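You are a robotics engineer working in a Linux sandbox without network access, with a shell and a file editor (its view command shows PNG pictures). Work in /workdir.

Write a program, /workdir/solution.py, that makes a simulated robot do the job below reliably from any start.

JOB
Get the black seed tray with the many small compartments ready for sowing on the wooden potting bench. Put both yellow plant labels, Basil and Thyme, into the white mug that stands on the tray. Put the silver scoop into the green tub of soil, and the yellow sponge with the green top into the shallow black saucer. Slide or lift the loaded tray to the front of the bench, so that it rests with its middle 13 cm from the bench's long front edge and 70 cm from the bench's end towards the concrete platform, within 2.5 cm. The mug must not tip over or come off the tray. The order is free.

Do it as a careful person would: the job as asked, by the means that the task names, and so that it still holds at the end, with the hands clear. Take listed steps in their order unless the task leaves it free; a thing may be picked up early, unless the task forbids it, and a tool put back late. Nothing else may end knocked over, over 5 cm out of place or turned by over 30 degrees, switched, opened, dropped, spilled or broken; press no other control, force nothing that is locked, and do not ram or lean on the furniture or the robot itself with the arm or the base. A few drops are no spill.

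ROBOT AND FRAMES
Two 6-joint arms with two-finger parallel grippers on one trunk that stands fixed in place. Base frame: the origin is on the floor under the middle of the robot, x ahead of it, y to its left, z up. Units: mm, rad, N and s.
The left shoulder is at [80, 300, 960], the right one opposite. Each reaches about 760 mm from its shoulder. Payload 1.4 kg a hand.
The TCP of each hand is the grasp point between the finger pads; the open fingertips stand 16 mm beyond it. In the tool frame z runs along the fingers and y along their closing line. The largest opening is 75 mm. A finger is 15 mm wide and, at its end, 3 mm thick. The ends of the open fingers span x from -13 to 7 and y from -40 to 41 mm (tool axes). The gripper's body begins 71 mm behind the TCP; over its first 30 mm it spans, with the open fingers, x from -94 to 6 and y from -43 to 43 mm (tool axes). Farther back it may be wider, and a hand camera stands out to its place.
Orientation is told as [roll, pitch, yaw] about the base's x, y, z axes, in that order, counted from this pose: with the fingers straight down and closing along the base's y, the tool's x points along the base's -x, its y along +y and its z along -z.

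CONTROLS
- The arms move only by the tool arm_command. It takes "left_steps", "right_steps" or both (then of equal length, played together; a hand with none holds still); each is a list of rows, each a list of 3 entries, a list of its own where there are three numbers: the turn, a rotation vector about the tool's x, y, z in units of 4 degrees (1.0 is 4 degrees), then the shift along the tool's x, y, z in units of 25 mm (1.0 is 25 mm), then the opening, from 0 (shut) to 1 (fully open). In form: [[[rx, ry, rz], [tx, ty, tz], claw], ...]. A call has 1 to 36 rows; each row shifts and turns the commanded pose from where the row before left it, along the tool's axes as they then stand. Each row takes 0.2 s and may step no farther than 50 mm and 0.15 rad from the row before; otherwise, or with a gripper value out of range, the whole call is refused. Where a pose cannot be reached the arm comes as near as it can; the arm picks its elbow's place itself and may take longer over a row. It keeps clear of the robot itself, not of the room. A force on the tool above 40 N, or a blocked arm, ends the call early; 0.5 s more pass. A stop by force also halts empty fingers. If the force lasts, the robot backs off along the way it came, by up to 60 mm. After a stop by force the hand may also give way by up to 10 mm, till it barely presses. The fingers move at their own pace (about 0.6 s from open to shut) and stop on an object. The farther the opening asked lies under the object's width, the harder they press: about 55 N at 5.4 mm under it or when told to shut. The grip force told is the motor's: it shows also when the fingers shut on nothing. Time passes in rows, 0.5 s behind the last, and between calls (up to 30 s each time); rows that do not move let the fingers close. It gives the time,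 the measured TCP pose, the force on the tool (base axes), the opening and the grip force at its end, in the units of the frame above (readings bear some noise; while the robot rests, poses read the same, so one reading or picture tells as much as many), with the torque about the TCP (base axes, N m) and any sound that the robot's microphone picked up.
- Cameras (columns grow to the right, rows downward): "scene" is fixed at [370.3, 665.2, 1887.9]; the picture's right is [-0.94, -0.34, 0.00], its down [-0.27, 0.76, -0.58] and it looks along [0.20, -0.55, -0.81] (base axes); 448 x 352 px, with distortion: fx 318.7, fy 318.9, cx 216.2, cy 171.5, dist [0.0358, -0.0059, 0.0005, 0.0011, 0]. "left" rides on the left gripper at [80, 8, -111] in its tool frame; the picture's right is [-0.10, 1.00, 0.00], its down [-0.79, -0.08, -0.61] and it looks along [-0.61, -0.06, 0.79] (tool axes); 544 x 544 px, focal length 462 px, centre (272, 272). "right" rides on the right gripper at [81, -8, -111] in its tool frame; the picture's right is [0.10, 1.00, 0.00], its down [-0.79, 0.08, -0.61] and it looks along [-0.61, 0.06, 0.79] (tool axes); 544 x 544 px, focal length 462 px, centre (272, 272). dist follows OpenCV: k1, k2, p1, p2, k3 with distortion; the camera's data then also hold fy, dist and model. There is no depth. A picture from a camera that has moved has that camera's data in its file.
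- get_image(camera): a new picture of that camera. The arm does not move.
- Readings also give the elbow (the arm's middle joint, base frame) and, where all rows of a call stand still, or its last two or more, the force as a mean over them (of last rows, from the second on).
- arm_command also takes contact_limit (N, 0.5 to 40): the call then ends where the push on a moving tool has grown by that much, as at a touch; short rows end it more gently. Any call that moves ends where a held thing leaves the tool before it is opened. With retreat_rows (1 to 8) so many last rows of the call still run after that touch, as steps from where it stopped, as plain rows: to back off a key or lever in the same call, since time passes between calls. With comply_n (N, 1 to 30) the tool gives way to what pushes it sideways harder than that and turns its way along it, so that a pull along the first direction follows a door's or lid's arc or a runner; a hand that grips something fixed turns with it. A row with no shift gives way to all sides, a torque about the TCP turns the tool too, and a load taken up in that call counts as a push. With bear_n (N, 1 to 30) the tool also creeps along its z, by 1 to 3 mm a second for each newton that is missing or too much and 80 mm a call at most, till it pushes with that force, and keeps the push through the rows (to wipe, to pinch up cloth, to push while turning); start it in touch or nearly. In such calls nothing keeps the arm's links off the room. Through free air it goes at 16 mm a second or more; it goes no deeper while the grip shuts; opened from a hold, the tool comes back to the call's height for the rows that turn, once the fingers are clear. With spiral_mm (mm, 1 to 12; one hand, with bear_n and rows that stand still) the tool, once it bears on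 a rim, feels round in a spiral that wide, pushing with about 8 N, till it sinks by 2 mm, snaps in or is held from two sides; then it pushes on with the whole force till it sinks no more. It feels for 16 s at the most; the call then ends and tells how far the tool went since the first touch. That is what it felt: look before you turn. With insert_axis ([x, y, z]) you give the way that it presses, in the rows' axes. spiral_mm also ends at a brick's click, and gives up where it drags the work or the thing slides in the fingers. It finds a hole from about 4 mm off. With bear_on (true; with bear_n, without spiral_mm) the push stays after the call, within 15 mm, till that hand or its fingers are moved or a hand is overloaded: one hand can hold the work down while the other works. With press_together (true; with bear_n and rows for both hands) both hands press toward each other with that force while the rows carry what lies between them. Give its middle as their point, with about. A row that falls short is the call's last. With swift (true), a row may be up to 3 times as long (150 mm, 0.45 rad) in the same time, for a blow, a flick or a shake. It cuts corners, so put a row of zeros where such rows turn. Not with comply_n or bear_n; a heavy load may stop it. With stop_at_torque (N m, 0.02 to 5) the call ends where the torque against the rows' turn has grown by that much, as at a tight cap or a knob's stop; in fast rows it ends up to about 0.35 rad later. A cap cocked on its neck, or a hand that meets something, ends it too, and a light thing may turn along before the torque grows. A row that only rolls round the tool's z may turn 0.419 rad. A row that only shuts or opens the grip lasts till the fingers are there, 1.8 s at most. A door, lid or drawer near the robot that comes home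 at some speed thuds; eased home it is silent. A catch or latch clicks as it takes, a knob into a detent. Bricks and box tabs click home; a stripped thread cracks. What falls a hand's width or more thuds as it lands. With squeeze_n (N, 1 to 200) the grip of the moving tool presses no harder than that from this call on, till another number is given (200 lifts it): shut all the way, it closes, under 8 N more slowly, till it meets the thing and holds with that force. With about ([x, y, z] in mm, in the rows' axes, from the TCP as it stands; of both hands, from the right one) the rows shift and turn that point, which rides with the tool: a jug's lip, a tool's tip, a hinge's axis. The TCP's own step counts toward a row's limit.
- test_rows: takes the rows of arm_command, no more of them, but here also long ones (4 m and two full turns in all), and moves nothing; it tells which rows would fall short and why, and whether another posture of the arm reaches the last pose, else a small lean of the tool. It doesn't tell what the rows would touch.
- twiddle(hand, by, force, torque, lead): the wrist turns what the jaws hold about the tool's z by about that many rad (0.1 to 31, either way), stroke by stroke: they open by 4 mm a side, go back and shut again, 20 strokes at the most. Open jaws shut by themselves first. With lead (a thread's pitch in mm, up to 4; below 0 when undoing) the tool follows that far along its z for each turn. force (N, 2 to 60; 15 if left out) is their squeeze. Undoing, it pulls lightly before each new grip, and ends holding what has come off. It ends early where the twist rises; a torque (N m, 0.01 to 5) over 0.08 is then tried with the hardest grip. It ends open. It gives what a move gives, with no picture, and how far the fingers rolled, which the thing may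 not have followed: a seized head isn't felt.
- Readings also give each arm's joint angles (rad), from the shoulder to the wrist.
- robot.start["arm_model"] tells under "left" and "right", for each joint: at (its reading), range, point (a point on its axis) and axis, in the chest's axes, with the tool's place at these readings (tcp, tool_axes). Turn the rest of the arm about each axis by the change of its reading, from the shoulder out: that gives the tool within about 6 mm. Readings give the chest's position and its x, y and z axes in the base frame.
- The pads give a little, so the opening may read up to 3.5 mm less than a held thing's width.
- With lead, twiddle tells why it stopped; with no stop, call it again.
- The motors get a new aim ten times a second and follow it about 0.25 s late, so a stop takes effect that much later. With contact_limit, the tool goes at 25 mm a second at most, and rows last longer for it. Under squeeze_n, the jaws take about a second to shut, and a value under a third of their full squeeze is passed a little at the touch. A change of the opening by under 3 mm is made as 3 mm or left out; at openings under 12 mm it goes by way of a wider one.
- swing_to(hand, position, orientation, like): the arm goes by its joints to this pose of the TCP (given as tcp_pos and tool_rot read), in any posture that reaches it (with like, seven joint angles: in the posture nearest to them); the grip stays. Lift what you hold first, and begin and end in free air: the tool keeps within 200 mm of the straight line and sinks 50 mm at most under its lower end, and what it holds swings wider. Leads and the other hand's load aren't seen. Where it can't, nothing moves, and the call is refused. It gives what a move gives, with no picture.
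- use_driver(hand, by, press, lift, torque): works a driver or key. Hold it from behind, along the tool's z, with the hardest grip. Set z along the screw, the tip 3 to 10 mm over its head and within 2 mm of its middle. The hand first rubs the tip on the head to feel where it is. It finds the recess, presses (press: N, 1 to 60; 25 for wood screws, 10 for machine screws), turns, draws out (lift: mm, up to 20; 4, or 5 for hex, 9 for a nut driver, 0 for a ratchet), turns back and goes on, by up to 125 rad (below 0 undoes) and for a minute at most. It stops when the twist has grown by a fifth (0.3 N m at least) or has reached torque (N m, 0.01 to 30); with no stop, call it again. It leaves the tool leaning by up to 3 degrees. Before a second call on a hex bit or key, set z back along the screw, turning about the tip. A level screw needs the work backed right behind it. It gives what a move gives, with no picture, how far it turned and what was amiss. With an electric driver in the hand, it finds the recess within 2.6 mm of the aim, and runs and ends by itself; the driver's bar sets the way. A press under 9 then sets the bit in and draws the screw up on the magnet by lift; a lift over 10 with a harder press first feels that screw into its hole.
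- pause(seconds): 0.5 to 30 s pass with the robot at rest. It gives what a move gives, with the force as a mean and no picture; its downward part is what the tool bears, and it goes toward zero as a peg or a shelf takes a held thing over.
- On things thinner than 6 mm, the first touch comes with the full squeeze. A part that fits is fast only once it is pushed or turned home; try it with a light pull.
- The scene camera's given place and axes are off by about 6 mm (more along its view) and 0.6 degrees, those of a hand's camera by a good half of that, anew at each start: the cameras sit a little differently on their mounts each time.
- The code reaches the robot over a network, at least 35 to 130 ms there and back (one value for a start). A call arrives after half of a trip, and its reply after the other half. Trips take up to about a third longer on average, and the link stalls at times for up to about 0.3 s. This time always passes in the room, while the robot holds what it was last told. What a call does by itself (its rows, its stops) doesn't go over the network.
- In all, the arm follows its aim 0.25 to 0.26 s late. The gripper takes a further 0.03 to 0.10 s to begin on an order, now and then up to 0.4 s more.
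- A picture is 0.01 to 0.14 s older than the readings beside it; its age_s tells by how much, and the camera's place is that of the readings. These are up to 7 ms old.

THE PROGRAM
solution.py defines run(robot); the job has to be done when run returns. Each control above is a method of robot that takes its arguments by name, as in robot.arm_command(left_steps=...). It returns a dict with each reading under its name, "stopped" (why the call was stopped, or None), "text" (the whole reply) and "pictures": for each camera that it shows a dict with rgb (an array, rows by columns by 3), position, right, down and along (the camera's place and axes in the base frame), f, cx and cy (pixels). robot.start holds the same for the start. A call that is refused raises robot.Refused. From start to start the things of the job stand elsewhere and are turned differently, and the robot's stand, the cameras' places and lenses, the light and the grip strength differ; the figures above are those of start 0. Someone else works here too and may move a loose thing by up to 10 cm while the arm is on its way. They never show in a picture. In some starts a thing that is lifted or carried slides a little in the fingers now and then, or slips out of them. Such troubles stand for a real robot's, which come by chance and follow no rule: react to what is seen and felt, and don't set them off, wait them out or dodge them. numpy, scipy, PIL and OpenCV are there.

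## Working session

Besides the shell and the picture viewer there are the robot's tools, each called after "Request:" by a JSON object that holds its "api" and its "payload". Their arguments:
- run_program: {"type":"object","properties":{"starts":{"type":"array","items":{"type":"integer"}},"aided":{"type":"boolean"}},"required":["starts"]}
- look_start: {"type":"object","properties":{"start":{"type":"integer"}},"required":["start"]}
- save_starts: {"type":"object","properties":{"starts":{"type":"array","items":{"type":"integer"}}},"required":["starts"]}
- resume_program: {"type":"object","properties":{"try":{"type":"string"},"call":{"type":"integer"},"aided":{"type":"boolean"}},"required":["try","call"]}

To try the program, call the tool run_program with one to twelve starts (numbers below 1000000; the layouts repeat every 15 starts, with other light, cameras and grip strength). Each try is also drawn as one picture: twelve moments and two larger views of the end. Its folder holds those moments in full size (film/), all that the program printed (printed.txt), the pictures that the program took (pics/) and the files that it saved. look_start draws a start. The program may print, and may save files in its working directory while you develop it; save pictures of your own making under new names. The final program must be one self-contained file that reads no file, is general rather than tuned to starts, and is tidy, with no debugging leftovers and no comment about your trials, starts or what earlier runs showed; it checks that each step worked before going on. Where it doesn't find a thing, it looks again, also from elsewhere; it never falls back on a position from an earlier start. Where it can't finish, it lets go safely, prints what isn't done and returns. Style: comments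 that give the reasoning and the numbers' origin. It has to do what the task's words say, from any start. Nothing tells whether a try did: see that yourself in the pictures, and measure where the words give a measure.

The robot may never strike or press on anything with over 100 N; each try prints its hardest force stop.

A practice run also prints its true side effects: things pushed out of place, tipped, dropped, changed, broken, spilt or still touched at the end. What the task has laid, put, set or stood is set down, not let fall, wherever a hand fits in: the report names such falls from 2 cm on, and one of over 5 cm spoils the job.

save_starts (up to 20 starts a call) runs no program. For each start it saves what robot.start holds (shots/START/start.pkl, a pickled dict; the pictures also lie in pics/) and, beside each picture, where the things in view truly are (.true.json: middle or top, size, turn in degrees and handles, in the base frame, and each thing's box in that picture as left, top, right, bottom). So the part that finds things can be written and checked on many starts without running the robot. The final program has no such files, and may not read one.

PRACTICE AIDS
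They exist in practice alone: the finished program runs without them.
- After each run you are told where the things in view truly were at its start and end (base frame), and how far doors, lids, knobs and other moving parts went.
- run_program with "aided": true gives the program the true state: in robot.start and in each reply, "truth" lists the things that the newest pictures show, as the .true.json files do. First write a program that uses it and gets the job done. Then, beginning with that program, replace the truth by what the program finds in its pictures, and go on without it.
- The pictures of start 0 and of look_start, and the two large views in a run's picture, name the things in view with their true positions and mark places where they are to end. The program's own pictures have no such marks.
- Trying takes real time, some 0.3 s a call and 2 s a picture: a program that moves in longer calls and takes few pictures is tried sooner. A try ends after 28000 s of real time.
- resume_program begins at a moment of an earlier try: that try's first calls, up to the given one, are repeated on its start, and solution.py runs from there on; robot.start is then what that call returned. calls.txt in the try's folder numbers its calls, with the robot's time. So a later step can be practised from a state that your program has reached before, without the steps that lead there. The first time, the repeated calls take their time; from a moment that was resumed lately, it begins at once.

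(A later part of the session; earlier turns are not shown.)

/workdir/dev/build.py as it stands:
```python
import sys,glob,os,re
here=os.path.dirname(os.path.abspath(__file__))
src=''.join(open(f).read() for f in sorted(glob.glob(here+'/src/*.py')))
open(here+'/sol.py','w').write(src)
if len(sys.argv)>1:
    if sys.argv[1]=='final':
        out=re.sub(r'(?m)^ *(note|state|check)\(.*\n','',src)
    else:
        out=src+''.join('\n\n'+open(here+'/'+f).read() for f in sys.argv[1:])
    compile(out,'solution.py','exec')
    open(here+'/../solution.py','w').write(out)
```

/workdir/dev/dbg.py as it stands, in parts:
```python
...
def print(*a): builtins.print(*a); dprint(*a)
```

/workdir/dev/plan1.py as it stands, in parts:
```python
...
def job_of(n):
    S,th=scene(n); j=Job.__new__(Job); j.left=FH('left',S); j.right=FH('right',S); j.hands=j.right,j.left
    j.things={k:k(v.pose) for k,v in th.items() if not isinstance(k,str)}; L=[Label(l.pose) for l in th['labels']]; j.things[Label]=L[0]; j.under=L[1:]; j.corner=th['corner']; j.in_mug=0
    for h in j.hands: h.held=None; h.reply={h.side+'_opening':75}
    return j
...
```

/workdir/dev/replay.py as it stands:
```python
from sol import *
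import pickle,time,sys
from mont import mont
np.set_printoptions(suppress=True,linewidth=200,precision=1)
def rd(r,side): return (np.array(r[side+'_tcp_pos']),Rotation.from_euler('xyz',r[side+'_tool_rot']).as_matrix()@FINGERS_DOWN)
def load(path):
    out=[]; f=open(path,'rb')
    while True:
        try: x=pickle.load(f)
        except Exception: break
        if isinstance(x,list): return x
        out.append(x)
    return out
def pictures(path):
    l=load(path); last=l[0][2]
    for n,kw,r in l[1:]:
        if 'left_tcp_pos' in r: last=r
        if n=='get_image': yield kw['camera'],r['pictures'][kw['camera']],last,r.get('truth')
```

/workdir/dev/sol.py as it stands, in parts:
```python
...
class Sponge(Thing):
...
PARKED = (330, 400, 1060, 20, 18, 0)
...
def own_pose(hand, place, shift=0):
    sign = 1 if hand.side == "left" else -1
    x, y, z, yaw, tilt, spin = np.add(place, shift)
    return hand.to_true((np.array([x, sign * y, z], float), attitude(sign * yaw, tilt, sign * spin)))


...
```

```bash
cd /workdir/dev; sleep 60; cat r0.txt r1.txt | sort | sed 's/bru [0-9.]*([0-9,]*)!!/bru/' | cut -c1-130; cat sw.py show.py
```

```text
30_0 sau 0.93 tub 0.80 sco 0.32 tra 0.76 mug 0.34 bru 0.67 spo 0.97 L2/2 0.96 [2, 2] mug 0 
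30_0 sau 0.93 tub 0.80 sco 0.32 tra 0.79 mug 0.35 bru 0.67 spo 0.97 L2/2 0.96 [3, 2] mug 0 
30_1 sau 0.61 tub 0.82 sco 0.35 tra 0.76 mug 0.30 bru 0.70 spo 0.62 L2/2 0.96 [2, 3] mug 0 
30_1 sau 0.63 tub 0.66 sco -0.00 tra 0.79 mug 0.39 bru 0.71 spo 0.62 L0/0 0.00 [] mug 1 
30_2 sau 0.62 tub 0.85 sco 0.32 tra 0.75 mug 0.28 bru 0.72 spo 0.63 L2/2 0.96 [3, 1] mug 0 
30_3 sau 0.61 tub 0.83 sco 0.43 tra 0.76 mug 0.35 bru 0.68 spo 0.63 L1/1 0.95 [3] mug 1 
30_4 sau 0.63 tub 0.81 sco 0.39 tra 0.76 mug 0.35 bru 0.69 spo 0.62 L0/0 0.00 [] mug 1 
31_0 sau 0.91 tub 0.88 sco 0.51 tra 0.79 mug 0.33 bru 0.71 spo 0.83 L2/2 0.97 [6, 4] mug 0 
31_0 sau 0.91 tub 0.88 sco 0.51 tra 0.80 mug 0.32 bru 0.71 spo 0.83 L2/2 0.97 [5, 4] mug 0 
31_1 sau 0.61 tub 0.74 sco -0.00 tra 0.83 mug 0.23 bru 0.71 spo 0.60 L0/0 0.00 [] mug 1 
31_1 sau 0.61 tub 0.88 sco 0.52 tra 0.82 mug 0.23 bru 0.71 spo 0.60 L2/2 0.96 [4, 4] mug 0 
31_2 sau 0.56 tub 0.87 sco 0.48 tra 0.79 mug 0.19 bru 0.73 spo 0.62 L1/1 0.97 [4] mug 0 
31_2 sau 0.60 tub 0.78 sco -0.00 tra 0.80 mug 0.32 bru 0.73 spo 0.62 L0/0 0.00 [] mug 1 
31_3 sau 0.58 tub 0.89 sco 0.53 tra 0.81 mug 0.25 bru 0.70 spo 0.61 L0/1 0.00 [] mug 0 !!
31_4 sau 0.61 tub 0.88 sco 0.51 tra 0.80 mug 0.24 bru 0.71 spo 0.61 L1/1 0.91 [3] mug 0 
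32_0 sau 0.95 tub 0.84 sco 0.56 tra 0.77 mug 0.47 bru 0.72 spo 0.97 L2/2 0.96 [6, 6] mug 0 
32_0 sau 0.95 tub 0.84 sco 0.56 tra 0.78 mug 0.46 bru 0.72 spo 0.97 L2/2 0.96 [6, 6] mug 0 
32_1 sau 0.60 tub 0.69 sco -0.00 tra 0.85 mug 0.47 bru 0.76 spo 0.48 L0/0 0.00 [] mug 1 
32_1 sau 0.62 tub 0.81 sco 0.58 tra 0.76 mug 0.43 bru 0.73 spo 0.50 L2/2 0.96 [7, 5] mug 0 
32_2 sau 0.65 tub 0.82 sco 0.53 tra 0.77 mug 0.38 bru 0.74 spo 0.50 L2/2 0.95 [5, 5] mug 0 
32_3 sau 0.62 tub 0.81 sco 0.55 tra 0.80 mug 0.44 bru 0.70 spo 0.50 L1/1 0.95 [4] mug 1 
32_4 sau 0.62 tub 0.81 sco 0.58 tra 0.76 mug 0.46 bru 0.75 spo 0.48 L1/1 0.96 [5] mug 1 
33_0 sau 0.95 tub 0.97 sco 0.50 tra 0.88 mug 0.48 bru 0.70 spo 0.98 L2/2 0.97 [2, 1] mug 0 
33_0 sau 0.95 tub 0.97 sco 0.50 tra 0.88 mug 0.50 bru 0.72 spo 0.98 L2/2 0.98 [2, 1] mug 0 
33_1 sau 0.61 tub 0.75 sco -0.00 tra 0.83 mug 0.39 bru 0.73 spo 0.52 L0/0 0.00 [] mug 1 
33_1 sau 0.95 tub 0.98 sco 0.54 tra 0.85 mug 0.43 bru 0.73 spo 0.88 L2/2 0.97 [1, 1] mug 0 
33_2 sau 0.96 tub 0.99 sco 0.54 tra 0.84 mug 0.39 bru 0.74 spo 0.85 L2/2 0.96 [3, 3] mug 0 
33_3 sau 0.95 tub 0.83 sco 0.52 tra 0.82 mug 0.46 bru 0.71 spo 0.87 L2/2 0.94 [2, 2] mug 0 
33_4 sau 0.96 tub 0.98 sco 0.52 tra 0.85 mug 0.45 bru 0.73 spo 0.87 L2/2 0.96 [3, 2] mug 0 
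33_5 sau 0.64 tub 1.00 sco 0.54 tra 0.84 mug 0.40 bru 0.73 spo 0.52 L2/2 0.96 [3, 3] mug 0 
34_0 sau 0.96 tub 0.84 sco 0.46 tra 0.85 mug 0.54 bru 0.71 spo 0.97 L2/2 0.94 [6, 4] mug 0 
34_1 sau 0.65 tub 0.72 sco -0.00 tra 0.85 mug 0.48 bru 0.71 spo 0.59 L0/0 0.00 [] mug 1 
34_1 sau 0.97 tub 0.85 sco 0.48 tra 0.84 mug 0.45 bru 0.72 spo 0.79 L2/2 0.83 [4, 16] mug 0 !!
34_3 sau 0.95 tub 0.79 sco 0.48 tra 0.84 mug 0.47 bru 0.71 spo 0.72 L2/2 0.78 [5, 53] mug 0 !!
34_5 sau 0.67 tub 0.97 sco 0.48 tra 0.83 mug 0.48 bru 0.75 spo 0.59 L2/2 0.96 [3, 5] mug 0 
35_0 sau 0.92 tub 0.84 sco 0.49 tra 0.80 mug 0.47 bru spo 0.97 L2/2 0.97 [2, 2] mug 0 
35_1 sau 0.94 tub 0.82 sco 0.54 tra 0.82 mug 0.45 bru spo 0.82 L1/1 0.97 [2] mug 1 
35_2 sau 0.93 tub 0.81 sco 0.51 tra 0.82 mug 0.43 bru spo 0.97 L0/0 0.01 [] mug 1 
35_3 sau 0.92 tub 0.83 sco 0.52 tra 0.75 mug 0.47 bru spo 0.97 L0/0 0.00 [] mug 1 
35_4 sau 0.94 tub 0.82 sco 0.56 tra 0.81 mug 0.47 bru spo 0.74 L0/0 0.00 [] mug 1 
35_5 sau 0.93 tub 0.81 sco 0.54 tra 0.80 mug 0.43 bru spo 0.72(15,0)!! L0/0 0.00 [] mug 1 
35_6 sau 0.87 tub 0.70 sco -0.00 tra 0.83 mug 0.46 bru 0.72 spo 0.55(17,0)!! L0/0 0.00 [] mug 1 
36_0 sau 0.96 tub 0.84 sco 0.50 tra 0.81 mug 0.54 bru 0.69 spo 0.93 L2/2 0.93 [1, 3] mug 0 
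36_1 sau 0.68 tub 0.83 sco 0.45 tra 0.79 mug 0.45 bru spo 0.56 L2/2 0.96 [2, 3] mug 0 
36_2 sau 0.63 tub 0.78 sco -0.00 tra 0.84 mug 0.45 bru spo 0.59 L0/0 0.00 [] mug 1 
37_0 sau 0.96 tub 0.76 sco 0.45 tra 0.58 mug 0.41 bru 0.66 spo 0.95 L2/2 0.90 [3, 1] mug 0 
37_1 sau 0.64 tub 0.65 sco -0.00 tra 0.63 mug 0.41 bru 0.68 spo 0.52 L0/0 0.00 [] mug 1 
38_0 sau 0.93 tub 0.83 sco 0.49 tra 0.75 mug 0.29 bru 0.70 spo 0.97 L2/2 0.97 [6, 6] mug 0 
38_1 sau 0.61 tub 0.67 sco -0.00 tra 0.80 mug 0.30 bru 0.71 spo 0.62 L0/0 0.00 [] mug 1 
38_1 sau 0.62 tub 0.81 sco 0.43 tra 0.76 mug 0.26 bru 0.71 spo 0.60 L1/1 0.97 [6] mug 1 
39_0 sau 0.94 tub 0.83 sco 0.51 tra 0.72 mug 0.43 bru spo 0.95 L2/2 0.95 [2, 5] mug 0 
39_1 sau 0.64 tub 0.77 sco -0.00 tra 0.77 mug 0.38 bru spo 0.57 L0/0 0.00 [] mug 1 
39_2 sau 0.60 tub 0.77 sco -0.00 tra 0.77 mug 0.35 bru spo 0.57 L0/0 0.00 [] mug 1 
40_0 sau 0.95 tub 0.78 sco 0.34 tra 0.82 mug 0.54 bru 0.75 spo 0.98 L2/2 0.95 [1, 1] mug 0 
40_0 sau 0.95 tub 0.78 sco 0.34 tra 0.82 mug 0.56 bru 0.74 spo 0.98 L2/2 0.95 [2, 0] mug 0 
40_1 sau 0.66 tub 0.62 sco -0.00 tra 0.82 mug 0.52 bru 0.71 spo 0.56 L0/0 0.00 [] mug 1 
40_1 sau 0.67 tub 0.80 sco 0.35 tra 0.81 mug 0.44 bru 0.76 spo 0.59 L0/0 0.00 [] mug 1 
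40_2 sau 0.69 tub 0.60 sco -0.00 tra 0.83 mug 0.48 bru 0.78 spo 0.58 L0/0 0.00 [] mug 1 
40_2 sau 0.69 tub 0.79 sco 0.32 tra 0.76 mug 0.41 bru 0.76 spo 0.58 L0/0 0.00 [] mug 1 
40_3 sau 0.65 tub 0.64 sco -0.00 tra 0.79 mug 0.49 bru 0.75 spo 0.57 L0/0 0.00 [] mug 1 
40_3 sau 0.66 tub 0.82 sco 0.36 tra 0.79 mug 0.43 bru 0.75 spo 0.58 L0/0 0.00 [] mug 1 
40_4 sau 0.67 tub 0.80 sco 0.34 tra 0.78 mug 0.43 bru 0.76 spo 0.58 L0/0 0.00 [] mug 1 
40_5 sau 0.69 tub 0.79 sco 0.34 tra 0.83 mug 0.49 bru 0.78 spo 0.58 L0/0 0.00 [] mug 1 
41_0 sau 0.96 tub 0.92 sco 0.54 tra 0.84 mug 0.49 bru 0.71 spo 0.98 L2/2 0.96 [6, 5] mug 0 
41_1 sau 0.96 tub 0.79 sco 0.56 tra 0.87 mug 0.51 bru 0.73 spo 0.98 L1/1 0.97 [4] mug 1 
41_2 sau 0.95 tub 0.81 sco 0.56 tra 0.86 mug 0.45 bru 0.76 spo 0.97 L0/0 0.00 [] mug 1 
41_3 sau 0.95 tub 0.80 sco 0.55 tra 0.86 mug 0.46 bru 0.70 spo 0.91 L0/0 0.00 [] mug 1 
41_4 sau 0.96 tub 0.79 sco 0.55 tra 0.87 mug 0.46 bru 0.75 spo 0.98 L0/0 0.00 [] mug 1 
41_5 sau 0.64 tub 0.73 sco -0.00 tra 0.83 mug 0.50 bru 0.74 spo 0.55 L0/0 0.00 [] mug 1 
42_0 sau 0.94 tub 0.76 sco 0.37 tra 0.81 mug 0.41 bru 0.70 spo 0.98 L2/2 0.95 [4, 4] mug 0 
42_1 sau 0.65 tub 0.76 sco 0.42 tra 0.76 mug 0.39 bru 0.71 spo 0.56 L0/0 0.00 [] mug 1 
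42_2 sau 0.68 tub 0.77 sco 0.32 tra 0.76 mug 0.36 bru 0.72 spo 0.59 L0/0 0.00 [] mug 1 
42_3 sau 0.65 tub 0.87 sco 0.46 tra 0.75 mug 0.39 bru 0.70 spo 0.60 L0/0 0.00 [] mug 1 
42_4 sau 0.65 tub 0.77 sco 0.42 tra 0.77 mug 0.38 bru 0.72 spo 0.57 L0/0 0.00 [] mug 1 
42_5 sau 0.62 tub 0.77 sco 0.34 tra 0.80 mug 0.47 bru 0.74 spo 0.56 L0/0 0.00 [] mug 1 
42_6 sau 0.65 tub 0.78 sco 0.46 tra 0.80 mug 0.41 bru 0.70 spo 0.61 L0/0 0.00 [] mug 1 
43_0 sau 0.95 tub 0.76 sco 0.42 tra 0.81 mug 0.62 bru 0.76 spo 0.99 L2/2 0.96 [1, 2] mug 0 
43_1 sau 0.67 tub 0.79 sco 0.43 tra 0.83 mug 0.49 bru 0.78 spo 0.58 L0/0 0.00 [] mug 1 
43_2 sau 0.69 tub 0.72 sco -0.00 tra 0.82 mug 0.50 bru 0.78 spo 0.60 L0/0 0.00 [] mug 1 
44_0 sau 0.96 tub 0.78 sco 0.25 tra 0.68 mug 0.44 bru 0.66 spo 0.96 L2/2 0.96 [4, 5] mug 0 
44_1 sau 0.65 tub 0.79 sco 0.26 tra 0.69 mug 0.46 bru 0.68 spo 0.60 L0/0 0.00 [] mug 1 
44_2 sau 0.65 tub 0.78 sco 0.30 tra 0.67 mug 0.37 bru 0.68 spo 0.61 L0/0 0.00 [] mug 1 
44_3 sau 0.62 tub 0.70 sco -0.00 tra 0.76 mug 0.39 bru spo 0.56 L0/0 0.00 [] mug 1 
# sweeps of a run, rebuilt offline and cached (light: no likeness)
from replay import *
import sol,glob,os
sol.note=lambda *a:None
def sweeps(run):
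    """index ranges of complete sweeps in a log"""
    P=list(pictures(glob.glob(f'../runs/{run}*/log.pkl')[0])); out=[]; i=0
    while i+22<=len(P):
        if all(P[i+k][0]=='right' for k in range(11)) and all(P[i+11+k][0]=='left' for k in range(11)) and P[i][2]['right_tcp_pos'][2]>1050 and P[i][2]['right_tcp_pos'][1]<-470:
            out.append(P[i:i+22]); i+=22
        else: i+=1
    return out
def build(P):
    S=Survey()
    for k,(side,pic,r,_) in enumerate(P):
        S.add(View(pic,side,rd(r,side),r[side+'_opening']),np.zeros((0,4)))
        if k in (10,21): S.calibrate_mount(side)
    return S
def cache(run,which=None):
    os.makedirs('sw',exist_ok=True)
    for n,P in enumerate(sweeps(run)):
        f=f'sw/{run}_{n}.pkl'
        if os.path.exists(f) or (which and n not in which): continue
        S=build(P); truth={}
        for x in P:
            t=x[3]; t=t['things'] if isinstance(t,dict) else (t or []); d={}
            for y in t: d.setdefault(y['name'],[]).append(y)
            for k,v in d.items():
                if len(v)>=len(truth.get(k,[])): truth[k]=v
        for v in S.views: v.likeness=None; v.descriptors=None
        S.pairs=[]
        pickle.dump((S,truth),open(f,'wb'))
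def get(name):
    S,truth=pickle.load(open(f'sw/{name}.pkl','rb'))
    for v in S.views: v.sort_colours()
    return S,truth
def overlay(v,things,col=(255,0,0)):
    im=v.rgb.copy()
    for th in things:
        m=silhouette(v,[th]); cs,_=cv2.findContours(m,cv2.RETR_LIST,cv2.CHAIN_APPROX_NONE); cv2.drawContours(im,cs,-1,col,1)
    return im
if __name__=='__main__':
    for r in sys.argv[1:]: cache(r)
from replay import *
import glob
# usage: show.py rundir first last [cols size]
P=list(pictures(glob.glob(f'../runs/{sys.argv[1]}*/log.pkl')[0])); print(len(P))
idx=eval(sys.argv[2]); idx=[i%len(P) for i in idx]
mont([P[i][1]['rgb'] for i in idx],int(sys.argv[3]) if len(sys.argv)>3 else 5,'a.png',int(sys.argv[4]) if len(sys.argv)>4 else 340,labels=idx)
```

```bash
cd /workdir/dev; cat plan0.py; cat > plan2.py <<'E'
# offline: run the planning of each step with a fake robot
from plan1 import *
class Stop(Exception): pass
def dry(j,step):
    out=[]
    def note(*a):
        if a[0] in('drag','plan'): out.append(' '.join(str(np.round(x)) if not isinstance(x,str) else x for x in a))
    sol.note=note; sol.state=lambda *a:None
    def go(hand,pose,*a,**k):
        if out and out[-1].startswith('plan'): raise Stop
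    j.go=go; j.park=lambda h:None; j.seen_again=lambda h,k,w:j.things[k]; j.search=lambda *a:None
    for h in j.hands:
        h.pose=lambda h=h:own_pose(h,PARKED)
        for m in('grip','move','settle','advance'): setattr(h,m,lambda *a,**k:None)
    t=time.process_time()
    try: step()
    except Stop: pass
    except Failed as e: out.append('FAILED %s'%e)
    return '; '.join(out)+' %.0fs'%(time.process_time()-t)
if __name__=='__main__':
  for n in map(int,sys.argv[2:]):
    j=job_of(n); r=[]
    if 'S' in sys.argv[1]: r.append(dry(j,j.put_sponge)); j.things[Sponge]=Sponge(j.things[Saucer].pose)
    if 'L' in sys.argv[1]:
        r.append(dry(j,j.put_labels)); j.things[Label]=j.under.pop(); j.in_mug=1; r.append(dry(j,j.put_labels))
    if 'C' in sys.argv[1]: r.append(dry(j,j.put_scoop))
    print(n,'\n     '.join(r),flush=True)
E
(python3 plan2.py SLC 15 16 17 18 19 20 21 22 > o1.txt 2>&1 &); python3 plan2.py SLC 23 24 25 26 27 28 29 > o2.txt 2>&1; sleep 20; cat o1.txt o2.txt
```

```text
from sw import *
import itertools
class FH(Hand):
    def __init__(s,side,S): s.side=side; s.survey=S; s.bias=np.zeros(3); s.load=np.zeros((0,4))
def scene(n):
    import os
    if os.path.exists(f'T{n}.pkl'): return pickle.load(open(f'T{n}.pkl','rb'))
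    S=load(n); th={k:find(k,S.views,(600,0),(150,540))[0] for k in (Tray,Mug,Sponge,Saucer,Tub,Scoop,Brush)}
    L=find_labels(S.views,(560,-180),(130,200),2)[0]; vs=best_views(S.views,L[0],3)
    if edge_shown(L[0],L[1],vs)<edge_shown(L[1],L[0],vs): L=L[::-1]
    th['labels']=L; th['corner']=find_corner(S.views)[0]
    if n==21: th[Scoop]=find(Scoop,S.views,(500,300),(100,100))[0]
    S.views=[]; S.pairs=[]
    pickle.dump((S,th),open(f'T{n}.pkl','wb')); return S,th
if __name__=='__main__':
  for n in range(15,30):
    S,th=scene(n); h=FH('right',S); sp=th[Sponge]; obs=[th[k] for k in (Tray,Mug,Saucer,Brush)]
    ok=[]
    for flip,tilt,roll,mis,u in itertools.product((0,180),range(0,61,5),(0,-10,10,-20,20),(0,-10,10),(0,-15,-25)):
        R=turn(2,np.radians(sp.yaw+flip+mis))@turn(0,np.radians(roll))@attitude(0,tilt); p=at(sp.xy+u*heading(sp.yaw+flip)[:2],902)
        sl=h.slack((p,R))
        if sl>0.08 and room((p,R),hand_balls(75),obs)>3: ok.append((abs(roll)+abs(mis)*1.5,tilt,roll,mis,u,sl))
    ok.sort(); c=ok[0][0] if ok else None
    d=sp.xy-[80,-300]; ds=th[Saucer].xy-[80,-300]
    tm=min([t for t in range(0,70,5) if h.slack((at(th[Saucer].xy-15*ds/np.linalg.norm(ds),908),attitude(bearing(ds),t)))>0.08],default=None)
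    print(n,'r %.0f delta %.0f'%(np.linalg.norm(d),wrap(sp.yaw-bearing(d),180)),'cost',c,sorted({o[1:4] for o in ok if o[0]==c}),'saucer r %.0f'%np.linalg.norm(ds),tm)
15 plan right sponge [ 0.  0. 21.] [-45.   0.  -0.] 0s
     plan right label [35. 16. 16.] [-10.   0. -90.] 1s
     plan right label [35. 21. 16.] [ -5.   0. -90.] 1s
     plan left scoop [75.  2. 29.] [-11. -39.  -7.] 6s
16 plan right sponge [-24.  -0.  21.] [-50.   0.  -0.] 0s
     plan right label [-1.  0. 17.] [-25.   0.  -0.] 2s
     plan right label [35. 19. 17.] [-20.   0. -90.] 1s
     plan left scoop [75.  2. 29.] [-11. -39.  -7.] 5s
17 plan right sponge [ 0.  0. 21.] [-50.   0.  -0.] 0s
     plan right label [35. 17. 17.] [-15.   0. -90.] 1s
     plan right label [35. 17. 17.] [-15.   0. -90.] 1s
     plan left scoop [74.  1. 29.] [-30. -30.  -5.] 6s
18 drag sponge [-14. -79.   0.] 35.0; plan right sponge [-0.  0. 26.] [ -35.   10. -170.] 5s
     plan right label [35. 16. 16.] [-10.   0. -90.] 1s
     plan right label [35. 21. 16.] [ -5.   0. -90.] 1s
     plan left scoop [74.  2. 29.] [-31. -39.  -7.] 5s
19 drag sponge [-40. -69.   0.] 45.0; plan right sponge [-0.  0. 26.] [-45.  10. 180.] 4s
     plan right label [41.  0. 17.] [-15.   0.  -0.] 0s
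     plan right label [35. 17. 17.] [-15.   0. -90.] 1s
     plan left scoop [74.  2. 29.] [-21. -39.  -7.] 6s
20 plan right sponge [ 0.  0. 26.] [-35. -10.  -0.] 0s
     plan right label [39.  0. 17.] [-20.   0.  -0.] 1s
     plan right label [35. 16. 16.] [-10.   0. -90.] 1s
     plan left scoop [74.  1. 29.] [-30. -30.  -5.] 6s
21 plan right sponge [ 0.  0. 21.] [-45.   0.  -0.] 0s
     plan right label [-35.  -0.  16.] [  0.   0. 180.] 0s
     plan right label [35. 21. 16.] [ -5.   0. -90.] 1s
     plan left scoop [75.  2. 29.] [-11. -39.  -7.] 6s
22 plan right sponge [ 0.  0. 26.] [-50. -10.  -0.] 0s
     plan right label [35. 21. 16.] [ -5.   0. -90.] 0s
     plan right label [41.  0. 17.] [-15.   0.  -0.] 2s
     plan left scoop [74.  2. 29.] [-31. -39.  -7.] 8s
23 plan right sponge [ 0.  0. 21.] [-40.   0.  -0.] 0s
     plan right label [35. 17. 17.] [-15.   0. -90.] 1s
     plan right label [35. 17. 17.] [-15.   0. -90.] 1s
     plan left scoop [74.  2. 29.] [-31. -39.  -7.] 6s
24 plan right sponge [-24.  -0.  21.] [-50.   0.  -0.] 0s
     plan right label [35. 19. 17.] [-20.   0. -90.] 1s
     plan right label [35. 17. 17.] [-15.   0. -90.] 1s
     plan left scoop [75.  1. 29.] [-10. -30.  -5.] 4s
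25 plan right sponge [ 0.  0. 21.] [-40.   0.  -0.] 0s
     plan right label [35. 17. 17.] [-15.   0. -90.] 2s
     plan right label [35. 16. 16.] [-10.   0. -90.] 1s
     plan left scoop [74.  2. 29.] [-31. -39.  -7.] 6s
26 plan right sponge [ 0.  0. 21.] [-50.   0.  -0.] 0s
     plan right label [36.  0. 16.] [-30.   0.  -0.] 1s
     plan right label [35. 16. 16.] [-10.   0. -90.] 1s
     plan left scoop [74.  2. 29.] [-31. -39.  -7.] 5s
27 plan right sponge [-0.  0. 21.] [-45.   0. 180.] 0s
     plan right label [35. 16. 16.] [-10.   0. -90.] 1s
     plan right label [ 35. -17.  17.] [-15.   0.  90.] 1s
     plan left scoop [74.  2. 29.] [-31. -39.  -7.] 6s
28 plan right sponge [ 0.  0. 21.] [-45.   0.  -0.] 0s
     plan right label [35. 17. 17.] [-15.   0. -90.] 1s
     plan right label [ 3.  0. 16.] [-10.   0.  -0.] 2s
     plan left scoop [74. -1. 29.] [-30.  30.   5.] 6s
29 plan right sponge [-0.  0. 21.] [-45.   0. 180.] 0s
     plan right label [35. 16. 16.] [-10.   0. -90.] 1s
     plan right label [ 35. -21.  16.] [-5.  0. 90.] 1s
     plan left scoop [74.  2. 29.] [-21. -39.  -7.] 7s
```

```bash
cd /workdir/dev; python3 build.py dbg.py
```

```text
(no output)
```

Request:
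{"api": "run_program", "payload": {"starts": [48,49,50,56,51,52], "aided": true}}

```text
start 48: the program ran to its end; ended at 558 s after 261 calls; force stops 0; side effects: none; picture: runs/018_start48/film.png
truly, at the start (base frame, mm): plant label middle [510.0, -170.0, 882.0], turned 0.0 degrees; enamel mug middle [581.0, 59.0, 970.0], turned 0.0 degrees; plant label middle [491.0, -259.0, 881.0], turned -7.0 degrees; soil scoop middle [481.0, 447.0, 901.0], turned 88.0 degrees; green soil tub middle [667.0, 399.0, 926.0], turned -88.0 degrees; sponge middle [602.0, -130.0, 896.0]; black pot saucer middle [630.0, -350.0, 892.0], turned 0.0 degrees; seed tray middle [586.0, 104.0, 905.0], turned 6.0 degrees; potting bench top top [760.0, -130.0, 880.0], turned -90.0 degrees; hand brush middle [540.0, -550.0, 919.0], turned -88.0 degrees; left potting bench drawer middle [680.0, 193.0, 741.0], slid to 0.0 (shut 0.0, open 385.0); right potting bench drawer middle [680.0, -452.0, 741.0], slid to -0.0 (shut 0.0, open 385.0)
truly, at the end (base frame, mm): enamel mug middle [581.0, -124.0, 970.0], turned 0.0 degrees; plant label middle [562.0, -125.0, 977.0], turned -85.0 degrees; soil scoop middle [666.0, 436.0, 953.0], turned 87.0 degrees; green soil tub middle [667.0, 399.0, 926.0], turned -88.0 degrees; sponge middle [634.0, -351.0, 900.0]; black pot saucer middle [630.0, -350.0, 892.0], turned 0.0 degrees; seed tray middle [586.0, -78.0, 905.0], turned 6.0 degrees; hand brush middle [540.0, -550.0, 919.0], turned -88.0 degrees
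truly, parts that move: left potting bench drawer slides from 0 (shut) to 385 (open) mm: 0 at the start, 0 to 0 on the way, 0 at the end; right potting bench drawer slides from 0 (shut) to 385 (open) mm: -0 at the start, -0 to -0 on the way, -0 at the end; desk fan speed dial turns from 0 (shut) to 120 (open) degrees: 0 at the start, 0 to 0 on the way, 0 at the end; desk fan vanes turns from 0 (shut) to 180 (open) degrees: 0 at the start, 0 to 0 on the way, 0 at the end; small spray bottle trigger turns from 0 (shut) to 20 (open) degrees: -0 at the start, -0 to -0 on the way, -0 at the end
The job is done.

start 49: the program ran to its end; ended at 576 s after 267 calls; force stops 0; side effects: none; picture: runs/018_start49/film.png
truly, at the start (base frame, mm): plant label middle [510.0, -170.0, 881.0], turned 1.0 degrees; enamel mug middle [597.0, 30.0, 970.0], turned 0.0 degrees; plant label middle [494.0, -221.0, 883.0], turned -76.0 degrees; soil scoop middle [487.0, 435.0, 901.0], turned 83.0 degrees; green soil tub middle [650.0, 410.0, 926.0], turned 0.0 degrees; sponge middle [646.0, -126.0, 896.0]; black pot saucer middle [630.0, -350.0, 892.0], turned 0.0 degrees; seed tray middle [602.0, 75.0, 905.0], turned 6.0 degrees; potting bench top top [760.0, -130.0, 880.0], turned -90.0 degrees; hand brush middle [540.0, -550.0, 919.0], turned -88.0 degrees; right potting bench drawer middle [680.0, -452.0, 741.0], slid to -0.0 (shut 0.0, open 385.0); left potting bench drawer middle [680.0, 193.0, 741.0], slid to 0.0 (shut 0.0, open 385.0)
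truly, at the end (base frame, mm): plant label middle [563.0, -119.0, 981.0], turned -99.0 degrees; enamel mug middle [582.0, -124.0, 970.0], turned 1.0 degrees; plant label middle [565.0, -127.0, 976.0], turned -62.0 degrees; soil scoop middle [646.0, 442.0, 951.0], turned 103.0 degrees; green soil tub middle [650.0, 410.0, 926.0], turned 0.0 degrees; sponge middle [635.0, -349.0, 900.0]; black pot saucer middle [632.0, -350.0, 892.0], turned 0.0 degrees; seed tray middle [586.0, -75.0, 905.0], turned 7.0 degrees; potting bench top top [760.0, -130.0, 880.0], turned -90.0 degrees; hand brush middle [540.0, -550.0, 919.0], turned -88.0 degrees
truly, parts that move: right potting bench drawer slides from 0 (shut) to 385 (open) mm: -0 at the start, -0 to -0 on the way, -0 at the end; left potting bench drawer slides from 0 (shut) to 385 (open) mm: 0 at the start, 0 to 0 on the way, 0 at the end; desk fan vanes turns from 0 (shut) to 180 (open) degrees: 0 at the start, 0 to 0 on the way, 0 at the end; desk fan speed dial turns from 0 (shut) to 120 (open) degrees: 0 at the start, 0 to 0 on the way, 0 at the end; small spray bottle trigger turns from 0 (shut) to 20 (open) degrees: -0 at the start, -0 to -0 on the way, -0 at the end
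The job is done.

start 50: the program ran to its end; ended at 763 s after 334 calls; force stops 0; side effects: none; picture: runs/018_start50/film.png
truly, at the start (base frame, mm): plant label middle [510.0, -170.0, 883.0], turned 0.0 degrees; enamel mug middle [584.0, 56.0, 970.0], turned 0.0 degrees; plant label middle [503.0, -194.0, 881.0], turned 8.0 degrees; soil scoop middle [495.0, 390.0, 901.0], turned 90.0 degrees; green soil tub middle [657.0, 426.0, 926.0], turned 92.0 degrees; sponge middle [607.0, -197.0, 896.0]; black pot saucer middle [630.0, -350.0, 892.0], turned 0.0 degrees; seed tray middle [589.0, 101.0, 905.0], turned 6.0 degrees; potting bench top top [760.0, -130.0, 880.0], turned -90.0 degrees; hand brush middle [540.0, -550.0, 919.0], turned -88.0 degrees; left potting bench drawer middle [680.0, 193.0, 741.0], slid to 0.0 (shut 0.0, open 385.0); right potting bench drawer middle [680.0, -452.0, 741.0], slid to -0.0 (shut 0.0, open 385.0)
truly, at the end (base frame, mm): enamel mug middle [580.0, -127.0, 970.0], turned 0.0 degrees; plant label middle [562.0, -131.0, 977.0], turned -20.0 degrees; soil scoop middle [651.0, 462.0, 952.0], turned 109.0 degrees; green soil tub middle [657.0, 426.0, 926.0], turned 92.0 degrees; sponge middle [629.0, -352.0, 900.0]; black pot saucer middle [631.0, -350.0, 892.0], turned 0.0 degrees; seed tray middle [585.0, -81.0, 905.0], turned 6.0 degrees; potting bench top top [760.0, -130.0, 880.0], turned -90.0 degrees; hand brush middle [540.0, -550.0, 919.0], turned -88.0 degrees
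truly, parts that move: left potting bench drawer slides from 0 (shut) to 385 (open) mm: 0 at the start, 0 to 0 on the way, 0 at the end; right potting bench drawer slides from 0 (shut) to 385 (open) mm: -0 at the start, -0 to -0 on the way, -0 at the end; desk fan speed dial turns from 0 (shut) to 120 (open) degrees: 0 at the start, 0 to 0 on the way, 0 at the end; desk fan vanes turns from 0 (shut) to 180 (open) degrees: 0 at the start, 0 to 0 on the way, 0 at the end; small spray bottle trigger turns from 0 (shut) to 20 (open) degrees: -0 at the start, -0 to -0 on the way, -0 at the end
Looking again, as the right arm was stopped: stopped in row 23 (right hand): the held thing left the tool; the commanded pose is now the measured one.
The job is done.

start 56: the program ran to its end; ended at 532 s after 247 calls; force stops 0; side effects: none; picture: runs/018_start56/film.png
truly, at the start (base frame, mm): plant label middle [510.0, -170.0, 884.0], turned 0.0 degrees; enamel mug middle [595.0, 43.0, 970.0], turned 0.0 degrees; plant label middle [519.0, -202.0, 881.0], turned 6.0 degrees; soil scoop middle [490.0, 443.0, 901.0], turned 86.0 degrees; green soil tub middle [678.0, 423.0, 926.0], turned -179.0 degrees; sponge middle [693.0, -132.0, 896.0]; black pot saucer middle [630.0, -350.0, 892.0], turned 0.0 degrees; seed tray middle [600.0, 88.0, 905.0], turned 6.0 degrees; potting bench top top [760.0, -130.0, 880.0], turned -90.0 degrees; hand brush middle [540.0, -550.0, 919.0], turned -88.0 degrees; left potting bench drawer middle [680.0, 193.0, 741.0], slid to 0.0 (shut 0.0, open 385.0); right potting bench drawer middle [680.0, -452.0, 741.0], slid to -0.0 (shut 0.0, open 385.0)
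truly, at the end (base frame, mm): plant label middle [563.0, -129.0, 976.0], turned -18.0 degrees; enamel mug middle [580.0, -127.0, 970.0], turned -3.0 degrees; plant label middle [557.0, -125.0, 982.0], turned -62.0 degrees; soil scoop middle [665.0, 457.0, 953.0], turned 103.0 degrees; green soil tub middle [678.0, 423.0, 926.0], turned -179.0 degrees; sponge middle [631.0, -350.0, 900.0]; black pot saucer middle [630.0, -350.0, 892.0], turned 0.0 degrees; seed tray middle [584.0, -76.0, 905.0], turned 6.0 degrees; potting bench top top [760.0, -130.0, 880.0], turned -90.0 degrees; hand brush middle [540.0, -550.0, 919.0], turned -88.0 degrees
truly, parts that move: left potting bench drawer slides from 0 (shut) to 385 (open) mm: 0 at the start, 0 to 0 on the way, 0 at the end; right potting bench drawer slides from 0 (shut) to 385 (open) mm: -0 at the start, -0 to -0 on the way, -0 at the end; desk fan vanes turns from 0 (shut) to 180 (open) degrees: 0 at the start, 0 to 0 on the way, 0 at the end; desk fan speed dial turns from 0 (shut) to 120 (open) degrees: 0 at the start, 0 to 0 on the way, 0 at the end; small spray bottle trigger turns from 0 (shut) to 20 (open) degrees: -0 at the start, -0 to -0 on the way, -0 at the end
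The job is done.

start 51: the program ran to its end; ended at 540 s after 255 calls; force stops 0; side effects: none; picture: runs/018_start51/film.png
truly, at the start (base frame, mm): plant label middle [510.0, -270.0, 883.0], turned 0.0 degrees; enamel mug middle [580.0, -66.0, 970.0], turned 0.0 degrees; plant label middle [476.0, -294.0, 881.0], turned -2.0 degrees; soil scoop middle [495.0, 290.0, 901.0], turned 90.0 degrees; green soil tub middle [676.0, 412.0, 926.0], turned -1.0 degrees; sponge middle [693.0, -233.0, 896.0]; black pot saucer middle [630.0, -450.0, 892.0], turned 0.0 degrees; seed tray middle [585.0, -21.0, 905.0], turned 6.0 degrees; potting bench top top [760.0, -230.0, 880.0], turned -90.0 degrees; hand brush middle [540.0, -650.0, 919.0], turned -88.0 degrees; left potting bench drawer middle [680.0, 93.0, 741.0], slid to 0.0 (shut 0.0, open 385.0); right potting bench drawer middle [680.0, -552.0, 741.0], slid to -0.0 (shut 0.0, open 385.0)
truly, at the end (base frame, mm): plant label middle [585.0, -226.0, 980.0], turned 103.0 degrees; enamel mug middle [579.0, -229.0, 970.0], turned 1.0 degrees; plant label middle [560.0, -227.0, 976.0], turned -103.0 degrees; soil scoop middle [660.0, 441.0, 952.0], turned 101.0 degrees; green soil tub middle [676.0, 412.0, 926.0], turned -1.0 degrees; sponge middle [641.0, -454.0, 900.0]; black pot saucer middle [630.0, -450.0, 892.0], turned 0.0 degrees; seed tray middle [583.0, -183.0, 905.0], turned 7.0 degrees; potting bench top top [760.0, -230.0, 880.0], turned -90.0 degrees; hand brush middle [540.0, -650.0, 919.0], turned -88.0 degrees
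truly, parts that move: left potting bench drawer slides from 0 (shut) to 385 (open) mm: 0 at the start, 0 to 0 on the way, 0 at the end; right potting bench drawer slides from 0 (shut) to 385 (open) mm: -0 at the start, -0 to -0 on the way, -0 at the end; small spray bottle trigger turns from 0 (shut) to 20 (open) degrees: -0 at the start, -0 to -0 on the way, -0 at the end
The job is done.

start 52: the program ran to its end; ended at 564 s after 262 calls; force stops 0; side effects: none; picture: runs/018_start52/film.png
truly, at the start (base frame, mm): plant label middle [511.0, -268.0, 883.0], turned 3.0 degrees; enamel mug middle [578.0, -55.0, 970.0], turned 0.0 degrees; plant label middle [494.0, -295.0, 881.0], turned -75.0 degrees; soil scoop middle [479.0, 242.0, 901.0], turned 89.0 degrees; green soil tub middle [665.0, 337.0, 926.0], turned 168.0 degrees; sponge middle [679.0, -244.0, 896.0]; black pot saucer middle [630.0, -450.0, 892.0], turned 0.0 degrees; seed tray middle [583.0, -10.0, 905.0], turned 6.0 degrees; potting bench top top [760.0, -230.0, 880.0], turned -90.0 degrees; hand brush middle [540.0, -650.0, 919.0], turned -88.0 degrees; right potting bench drawer middle [680.0, -552.0, 741.0], slid to -0.0 (shut 0.0, open 385.0)
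truly, at the end (base frame, mm): plant label middle [557.0, -219.0, 976.0], turned -118.0 degrees; enamel mug middle [575.0, -221.0, 970.0], turned 0.0 degrees; plant label middle [553.0, -224.0, 981.0], turned -87.0 degrees; soil scoop middle [667.0, 368.0, 951.0], turned 69.0 degrees; green soil tub middle [665.0, 337.0, 926.0], turned 168.0 degrees; sponge middle [629.0, -451.0, 900.0]; black pot saucer middle [631.0, -450.0, 892.0], turned 0.0 degrees; seed tray middle [581.0, -176.0, 905.0], turned 6.0 degrees; potting bench top top [760.0, -230.0, 880.0], turned -90.0 degrees; hand brush middle [540.0, -650.0, 919.0], turned -88.0 degrees
truly, parts that move: right potting bench drawer slides from 0 (shut) to 385 (open) mm: -0 at the start, -0 to -0 on the way, -0 at the end; left potting bench drawer slides from 0 (shut) to 385 (open) mm: 0 at the start, 0 to 0 on the way, 0 at the end; small spray bottle trigger turns from 0 (shut) to 20 (open) degrees: -0 at the start, -0 to -0 on the way, -0 at the end; desk fan speed dial turns from 0 (shut) to 120 (open) degrees: 0 at the start, 0 to 0 on the way, 0 at the end
The job is done.
```

```bash
cd /workdir/dev; cat ../runs/018_start50/debug.txt | cut -c1-260; cat slips.py
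```

```text
corner [465.5 613.   -1.2] 0.030885516 20
tray [591.   93.1   5. ] 0.85
mug [572.1  48.7   0. ] 0.5
tub [664.4 415.    0. ] 0.85
saucer [ 623.2 -358.8    0. ] 0.94
brush [ 525.9 -565.5   89. ] 0.73
filled saucer [0. 0. 0. 0. 0.]
sponge [ 604.5 -205.9   78. ] 0.98
filled tub [0. 0. 0. 0. 0.]
scoop [502.5 382.   89.2] 0.58
filled mug [0. 0. 0. 0. 0.]
labels [array([ 501. , -200.9,   96.9]), array([ 508.5, -176.7,   89. ])] 0.93
survey at 103.9 in_mug 0 [([510.0, -170.0, 883.0], 0.0, 0, [882.0, 884.0]), ([503.0, -194.0, 881.0], 8.0, 0, [880.0, 882.0])]
filled tub [0. 0. 0. 0. 0.]
plan right sponge [ 0.  0. 26.] [-35. -10.  -0.]
confirm sponge [ 0.  0. -1.] 0.94 0.94 True
touch t 125.6 true [ 605.2 -205.4  902.3] read-aim [ 0.  -0.8  2.7] [-0.2  0.   0.3] roll -9.5 F [7.6, 0.2, 3.5] open 74.9 0.0 None []
down t 128.1 true [ 604.9 -206.3  903.2] read-aim [ 0.8 -1.1 -2.2] [-0.3  0.1  0.1] roll -10.0 F [7.7, 1.7, 1.5] open 74.9 0.1 None []
confirm sponge [0.5 0.  0.5] 0.77 0.8 True
shut t 132.4 true [ 606.7 -205.4  902.2] read-aim [ 1.8 -0.7 -2.6] [ 0.  -0.1  0.1] roll -10.3 F [2.6, -0.1, 0.9] open 49.4 5.0 None []
hold 46.5 [0.  2.5 0. ] 0.66 0.72
hold 46.5 [-1.5  4.  -0.5] 0.47 0.58
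confirm saucer [-1.1  0.5  0. ] 0.91 0.91 True
above t 145.2 true [ 622.8 -359.1  948.5] read-aim [0.2 1.8 3.7] [ 0.2 -0.3  0.7] roll -9.8 F [-4.8, 1.2, -0.9] open 46.5 5.2 None []
  above truth [(array([-2., -2., 61.]), None, None)] believed [-0.4 -0.3 42.5]
inside t 153.6 true [ 623.9 -359.1  908.7] read-aim [ 0.9 -0.4 -5.3] [-0.   0.6 -0.1] roll -9.9 F [7.7, 0.6, 1.2] open 46.5 5.5 None []
filled saucer [64.2]
  released truth [(array([-2., -2., 20.]), None, None)] believed None
plan right label [39.3  0.  16.6] [-20.   0.  -0.]
confirm label [0.  1.2 0. ] 0.96 0.97 True
touch t 191.8 true [ 510.3 -135.3  896.2] read-aim [-0.2 -1.6  2.7] [-0.   0.5 -0.3] roll -0.7 F [5.5, 1.5, 3.6] open 74.9 0.0 None []
down t 194.2 true [ 509.8 -135.8  895.7] read-aim [-0.7 -2.   2.4] [-0.2 -0.4 -0.4] roll -0.1 F [-6.9, -2.1, -0.5] open 74.9 0.1 None []
confirm label [ 0.1  0.5 -0.2] 0.94 0.95 True
shut t 197.9 true [ 510.7 -134.   895.8] read-aim [-0.5 -1.4  2. ] [-0.1  0.1 -0.2] roll 0.3 F [-0.6, -0.4, 0.9] open 61.1 15.1 None []
hold 61.1 [-3.   4.  -0.5] 0.63 0.72
hold 61.1 [-1.  0. -4.] 0.65 0.7
confirm mug [-0.6 -0.1  0. ] 0.25 0.25 True
above t 216.7 true [ 571.8   47.4 1120.8] read-aim [-0.6 -2.8  0.7] [-0.  -0.3 -0.2] roll 0.1 F [-3.4, -2.4, -0.8] open 61.1 15.1 None []
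  above truth [(array([  0.,   0., 196.]), 75, [1025.0, 1127.0]), (array([ -65., -250.,    1.]), 0, [880.0, 882.0])] believed [  2.1   4.  198.4]
inside t 223.9 true [ 572.1   49.  1031.9] read-aim [-0.1 -0.4  5.7] [ 0.1 -0.5  0.3] roll -0.1 F [0.4, 0.2, 1.6] open 61.1 14.7 None []
filled mug [15.6]
  released truth [(array([-1., -3., 96.]), 52, [934.0, 1019.0]), (array([ -65., -250.,    1.]), 0, [880.0, 882.0])] believed None
plan right label [35.  15.8 16.3] [-10.   0. -90.]
confirm label [0.2 0.  0. ] 0.97 0.98 True
touch t 247.7 true [ 483.6 -167.8  894.8] read-aim [0.8 0.9 9.5] [ 0.4 -0.8 -0.1] roll 0.2 F [5.7, 2.1, 5.9] open 47.8 0.0 None []
down t 247.7 true [ 483.6 -167.8  894.8] read-aim [0.8 0.9 9.5] [ 0.4 -0.8 -0.1] roll 0.2 F [5.7, 2.1, 5.9] open 47.8 0.0 None []
confirm label [-0.1 -0.2 -0.2] 0.95 0.95 True
shut t 251.4 true [ 484.3 -168.6  895.3] read-aim [0.8 1.2 9.4] [ 0.6 -1.  -0.1] roll 0.4 F [-3.7, -0.5, 3.5] open 35.1 13.8 None []
hold 35.1 [-1.  -1.5 -0.5] 0.73 0.94
Looking again, as the right arm was stopped: stopped in row 23 (right hand): the held thing left the tool; the commanded pose is now the measured one.
corner [458.  610.1  -0.8] 0.031039912 20
tray [590.5  92.5 185. ] 0.83
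mug [570.9  48.5   0. ] 0.47
tub [664.6 414.4   0. ] 0.83
saucer [ 624.1 -358.1    0. ] 0.64
brush [ 526.1 -563.6   89. ] 0.72
filled saucer [59.4 61.9 63.7 76.1 55.1]
sponge [ 624.2 -358.1  167. ] 0.53
filled tub [0. 0. 0. 0. 0.]
scoop [502.2 382.2  89.2] 0.6
filled mug [14.  67.4 53.4 18.9]
labels [array([595.7, -73. ,   0.8])] 0.98
survey at 376.5 in_mug 1 [([567.0, 53.0, 976.0], -18.0, 52, [934.0, 1019.0]), ([596.0, -65.0, 881.0], -88.0, 0, [880.0, 882.0])]
filled tub [0. 0. 0. 0. 0.]
plan left scoop [73.6  1.4 28.8] [-29.7 -29.6  -4.8]
confirm handle 0.77
touch t 417.2 true [505.2 456.9 915.4] read-aim [ 0.7 -0.9  4.8] [-0.6 -0.6  0.2] roll -30.7 F [0.5, -0.1, 1.2] open 46.0 0.1 None []
down t 418.6 true [503.1 456.3 908.1] read-aim [ 1.6 -0.6  3.1] [-0.5 -0.9  0.1] roll -30.0 F [-1.4, 0.1, 1.1] open 46.0 0.1 None []
confirm handle 0.77
shut t 421.4 true [503.6 455.1 908.3] read-aim [ 1.7 -0.9  2.9] [-0.6 -0.8  0.1] roll -30.0 F [-0.8, 0.4, 1.2] open 20.8 53.6 None []
confirm tub [0.1 2.  0. ] 0.8 0.79 True
above t 438.3 true [ 634.3  504.7 1084.3] read-aim [ -1.3  -0.1 -14. ] [-0.7  2.1 -0. ] roll -35.0 F [2.9, 0.7, 0.4] open 20.8 53.8 None []
  above truth [(array([ -8.,  34., 163.]), 31, [966.0, 1119.0])] believed [ -8.8  38.3 148.7]
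inside t 447.0 true [635.2 505.6 995.9] read-aim [-0.8 -0.2 -7. ] [-0.6  0.9 -0. ] roll -37.2 F [4.6, -0.4, -0.1] open 20.8 54.0 None []
filled tub [31.6]
  released truth [(array([-7., 36., 73.]), 28, [881.0, 1024.0])] believed None
drag label [ -60.  -103.9    0. ] 40.0
confirm label [-0.5  0.   0. ] 0.96 0.96 True
pressed t 494.2 true [631.4 -92.3 896. ] read-aim [ 5.8  0.5 13.8] [ 0.6 -1.5  0.3] roll -0.0 F [1.2, -0.2, 2.9] open 0.0 0.0 None []
dragged t 499.5 true [ 579.3 -186.4  896.5] read-aim [13.2 10.6 14.9] [ 1.7 -3.7  0.5] roll 0.1 F [5.2, 1.4, 2.8] open 0.0 0.0 None []
labels [array([ 539.1, -162.3,  355. ])] 0.98
plan right label [ 1.8  0.  16.5] [-15.   0.  -0.]
confirm label [ 0.1  0.  -0.2] 0.98 0.98 True
touch t 546.5 true [ 541.2 -161.3  894.9] read-aim [-0.6  2.  12.9] [-0.  -0.5  0.2] roll 0.3 F [6.0, 3.6, 6.9] open 26.5 0.0 None []
down t 546.5 true [ 541.2 -161.3  894.9] read-aim [-0.6  2.  12.9] [-0.  -0.5  0.2] roll 0.3 F [6.0, 3.6, 6.9] open 26.5 0.0 None []
confirm label [0.2 0.  0. ] 0.98 0.98 True
shut t 550.4 true [ 542.5 -159.2  895.3] read-aim [ 0.5  2.1 12.7] [ 0.1 -1.   0.2] roll 0.4 F [1.0, 0.4, 3.9] open 9.9 26.8 None []
hold 9.9 [0. 1. 0.] 0.98 0.99
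hold 9.9 [ 0.  1. -1.] 0.98 0.98
confirm mug [-0.4  0.2  0. ] 0.27 0.27 True
above t 567.5 true [ 556.4   32.9 1086.1] read-aim [-2.  -0.1  1.6] [ 0.  -0.2 -0.2] roll -0.2 F [-1.8, -0.8, 0.7] open 9.9 26.5 None []
  above truth [(array([-1., -3., 96.]), 52, [934.0, 1019.0]), (array([ -6.,  -7., 203.]), 74, [1032.0, 1134.0])] believed [ -4.3  -3.9 200.1]
inside t 575.9 true [ 557.    32.8 1023.9] read-aim [-1.   0.9  5.2] [ 0.  -0.4  0.3] roll 0.1 F [-1.8, -0.8, 2.0] open 9.9 26.7 None []
filled mug [17.2]
  released truth [(array([ 2., -2., 97.]), 54, [933.0, 1021.0]), (array([-1., -4., 97.]), 54, [933.0, 1021.0])] believed None
plan left tray [  32.2 -105.    49.5] [-40.   0. 180.]
confirm tray [-1.5  0.  -0.5] 0.87 0.86 True
touch t 610.5 true [551.9 193.2 935.3] read-aim [ 0.6 -1.1  8.4] [-0.7 -0.9  0.4] roll -0.4 F [0.1, -0.2, 1.8] open 32.0 0.0 None []
down t 611.7 true [550.6 193.7 930.1] read-aim [ 2.  -1.9  8.2] [-0.6 -1.   0.2] roll 0.0 F [-0.8, -0.6, 0.6] open 32.0 0.0 None []
confirm tray [5.9 4.  4. ] 0.89 0.4 True
shut t 615.8 true [550.2 193.6 928.6] read-aim [ 1.7 -1.5  6.7] [-0.9 -1.   0.5] roll -0.3 F [-0.4, -0.1, 1.3] open 10.7 18.7 None []
slid t 622.0 true [540.7  11.5 932.1] read-aim [ 4.  -0.6 10. ] [-1.8 -1.3  0.9] roll -1.2 F [-4.9, 4.6, -0.9] open 10.4 11.0 None []
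relaxed t 623.3 true [542.2  10.7 933.8] read-aim [ 1.5 -0.8  1.7] [-0.4 -0.   0.3] roll -1.6 F [-0.8, 0.5, -0.2] open 10.4 9.9 None []
tray [585.4 -89.7 185.1] 0.71
mug [ 563.9 -135.1    0. ] 0.43
tray way [-6.5 -1.9  0. ]
corner [460.1 612.   -0.8] 0.028755995 20
tray [583.8 -89.6   5. ] 0.81
mug [ 563.8 -135.2    0. ] 0.51
tub [664.4 416.6   0. ] 0.77
saucer [ 624.4 -357.4    0. ] 0.64
brush [ 525.9 -565.4   88.5] 0.71
filled saucer [59.9 59.9 58.7 65.2 81.2]
sponge [ 625.5 -358.1  167. ] 0.55
filled tub [36.2 25.2 15.1 39.1 50.6]
filled mug [64.6 65.2 64.3 67.2 11.9]
labels [array([ 636.8, -364.6,  160. ])] 0.0
survey at 762.5 in_mug 2 [([565.0, -130.0, 977.0], -17.0, 54, [933.0, 1021.0]), ([562.0, -131.0, 977.0], -20.0, 54, [933.0, 1021.0])]
filled tub [36.2 25.2 15.1 39.1 50.6]
The job is done.
from replay import load
import pickle,glob,sys,numpy as np
for f in sorted(glob.glob('../runs/0%s*/log.pkl'%sys.argv[1])):
    try: L=load(f)
    except Exception as e: print(f,'bad'); continue
    for i,(n,kw,r) in enumerate(L):
        if r.get('stopped'):
            side='left' if 'left_steps' in kw else 'right'
            print(f[8:19],i,r['time_s'],side,r['stopped'],r[side+'_tcp_pos'],r[side+'_opening'],'rows',len(kw[side+'_steps']),[ (k,v) for k,v in r.items() if 'sound' in k or 'heard' in k])
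            for j in range(max(0,i-5),i+3):
                if j<len(L): print('     ',L[j][0],L[j][2].get('time_s'),L[j][2].get(side+'_tcp_pos'),L[j][2].get(side+'_opening'))
    del L
```

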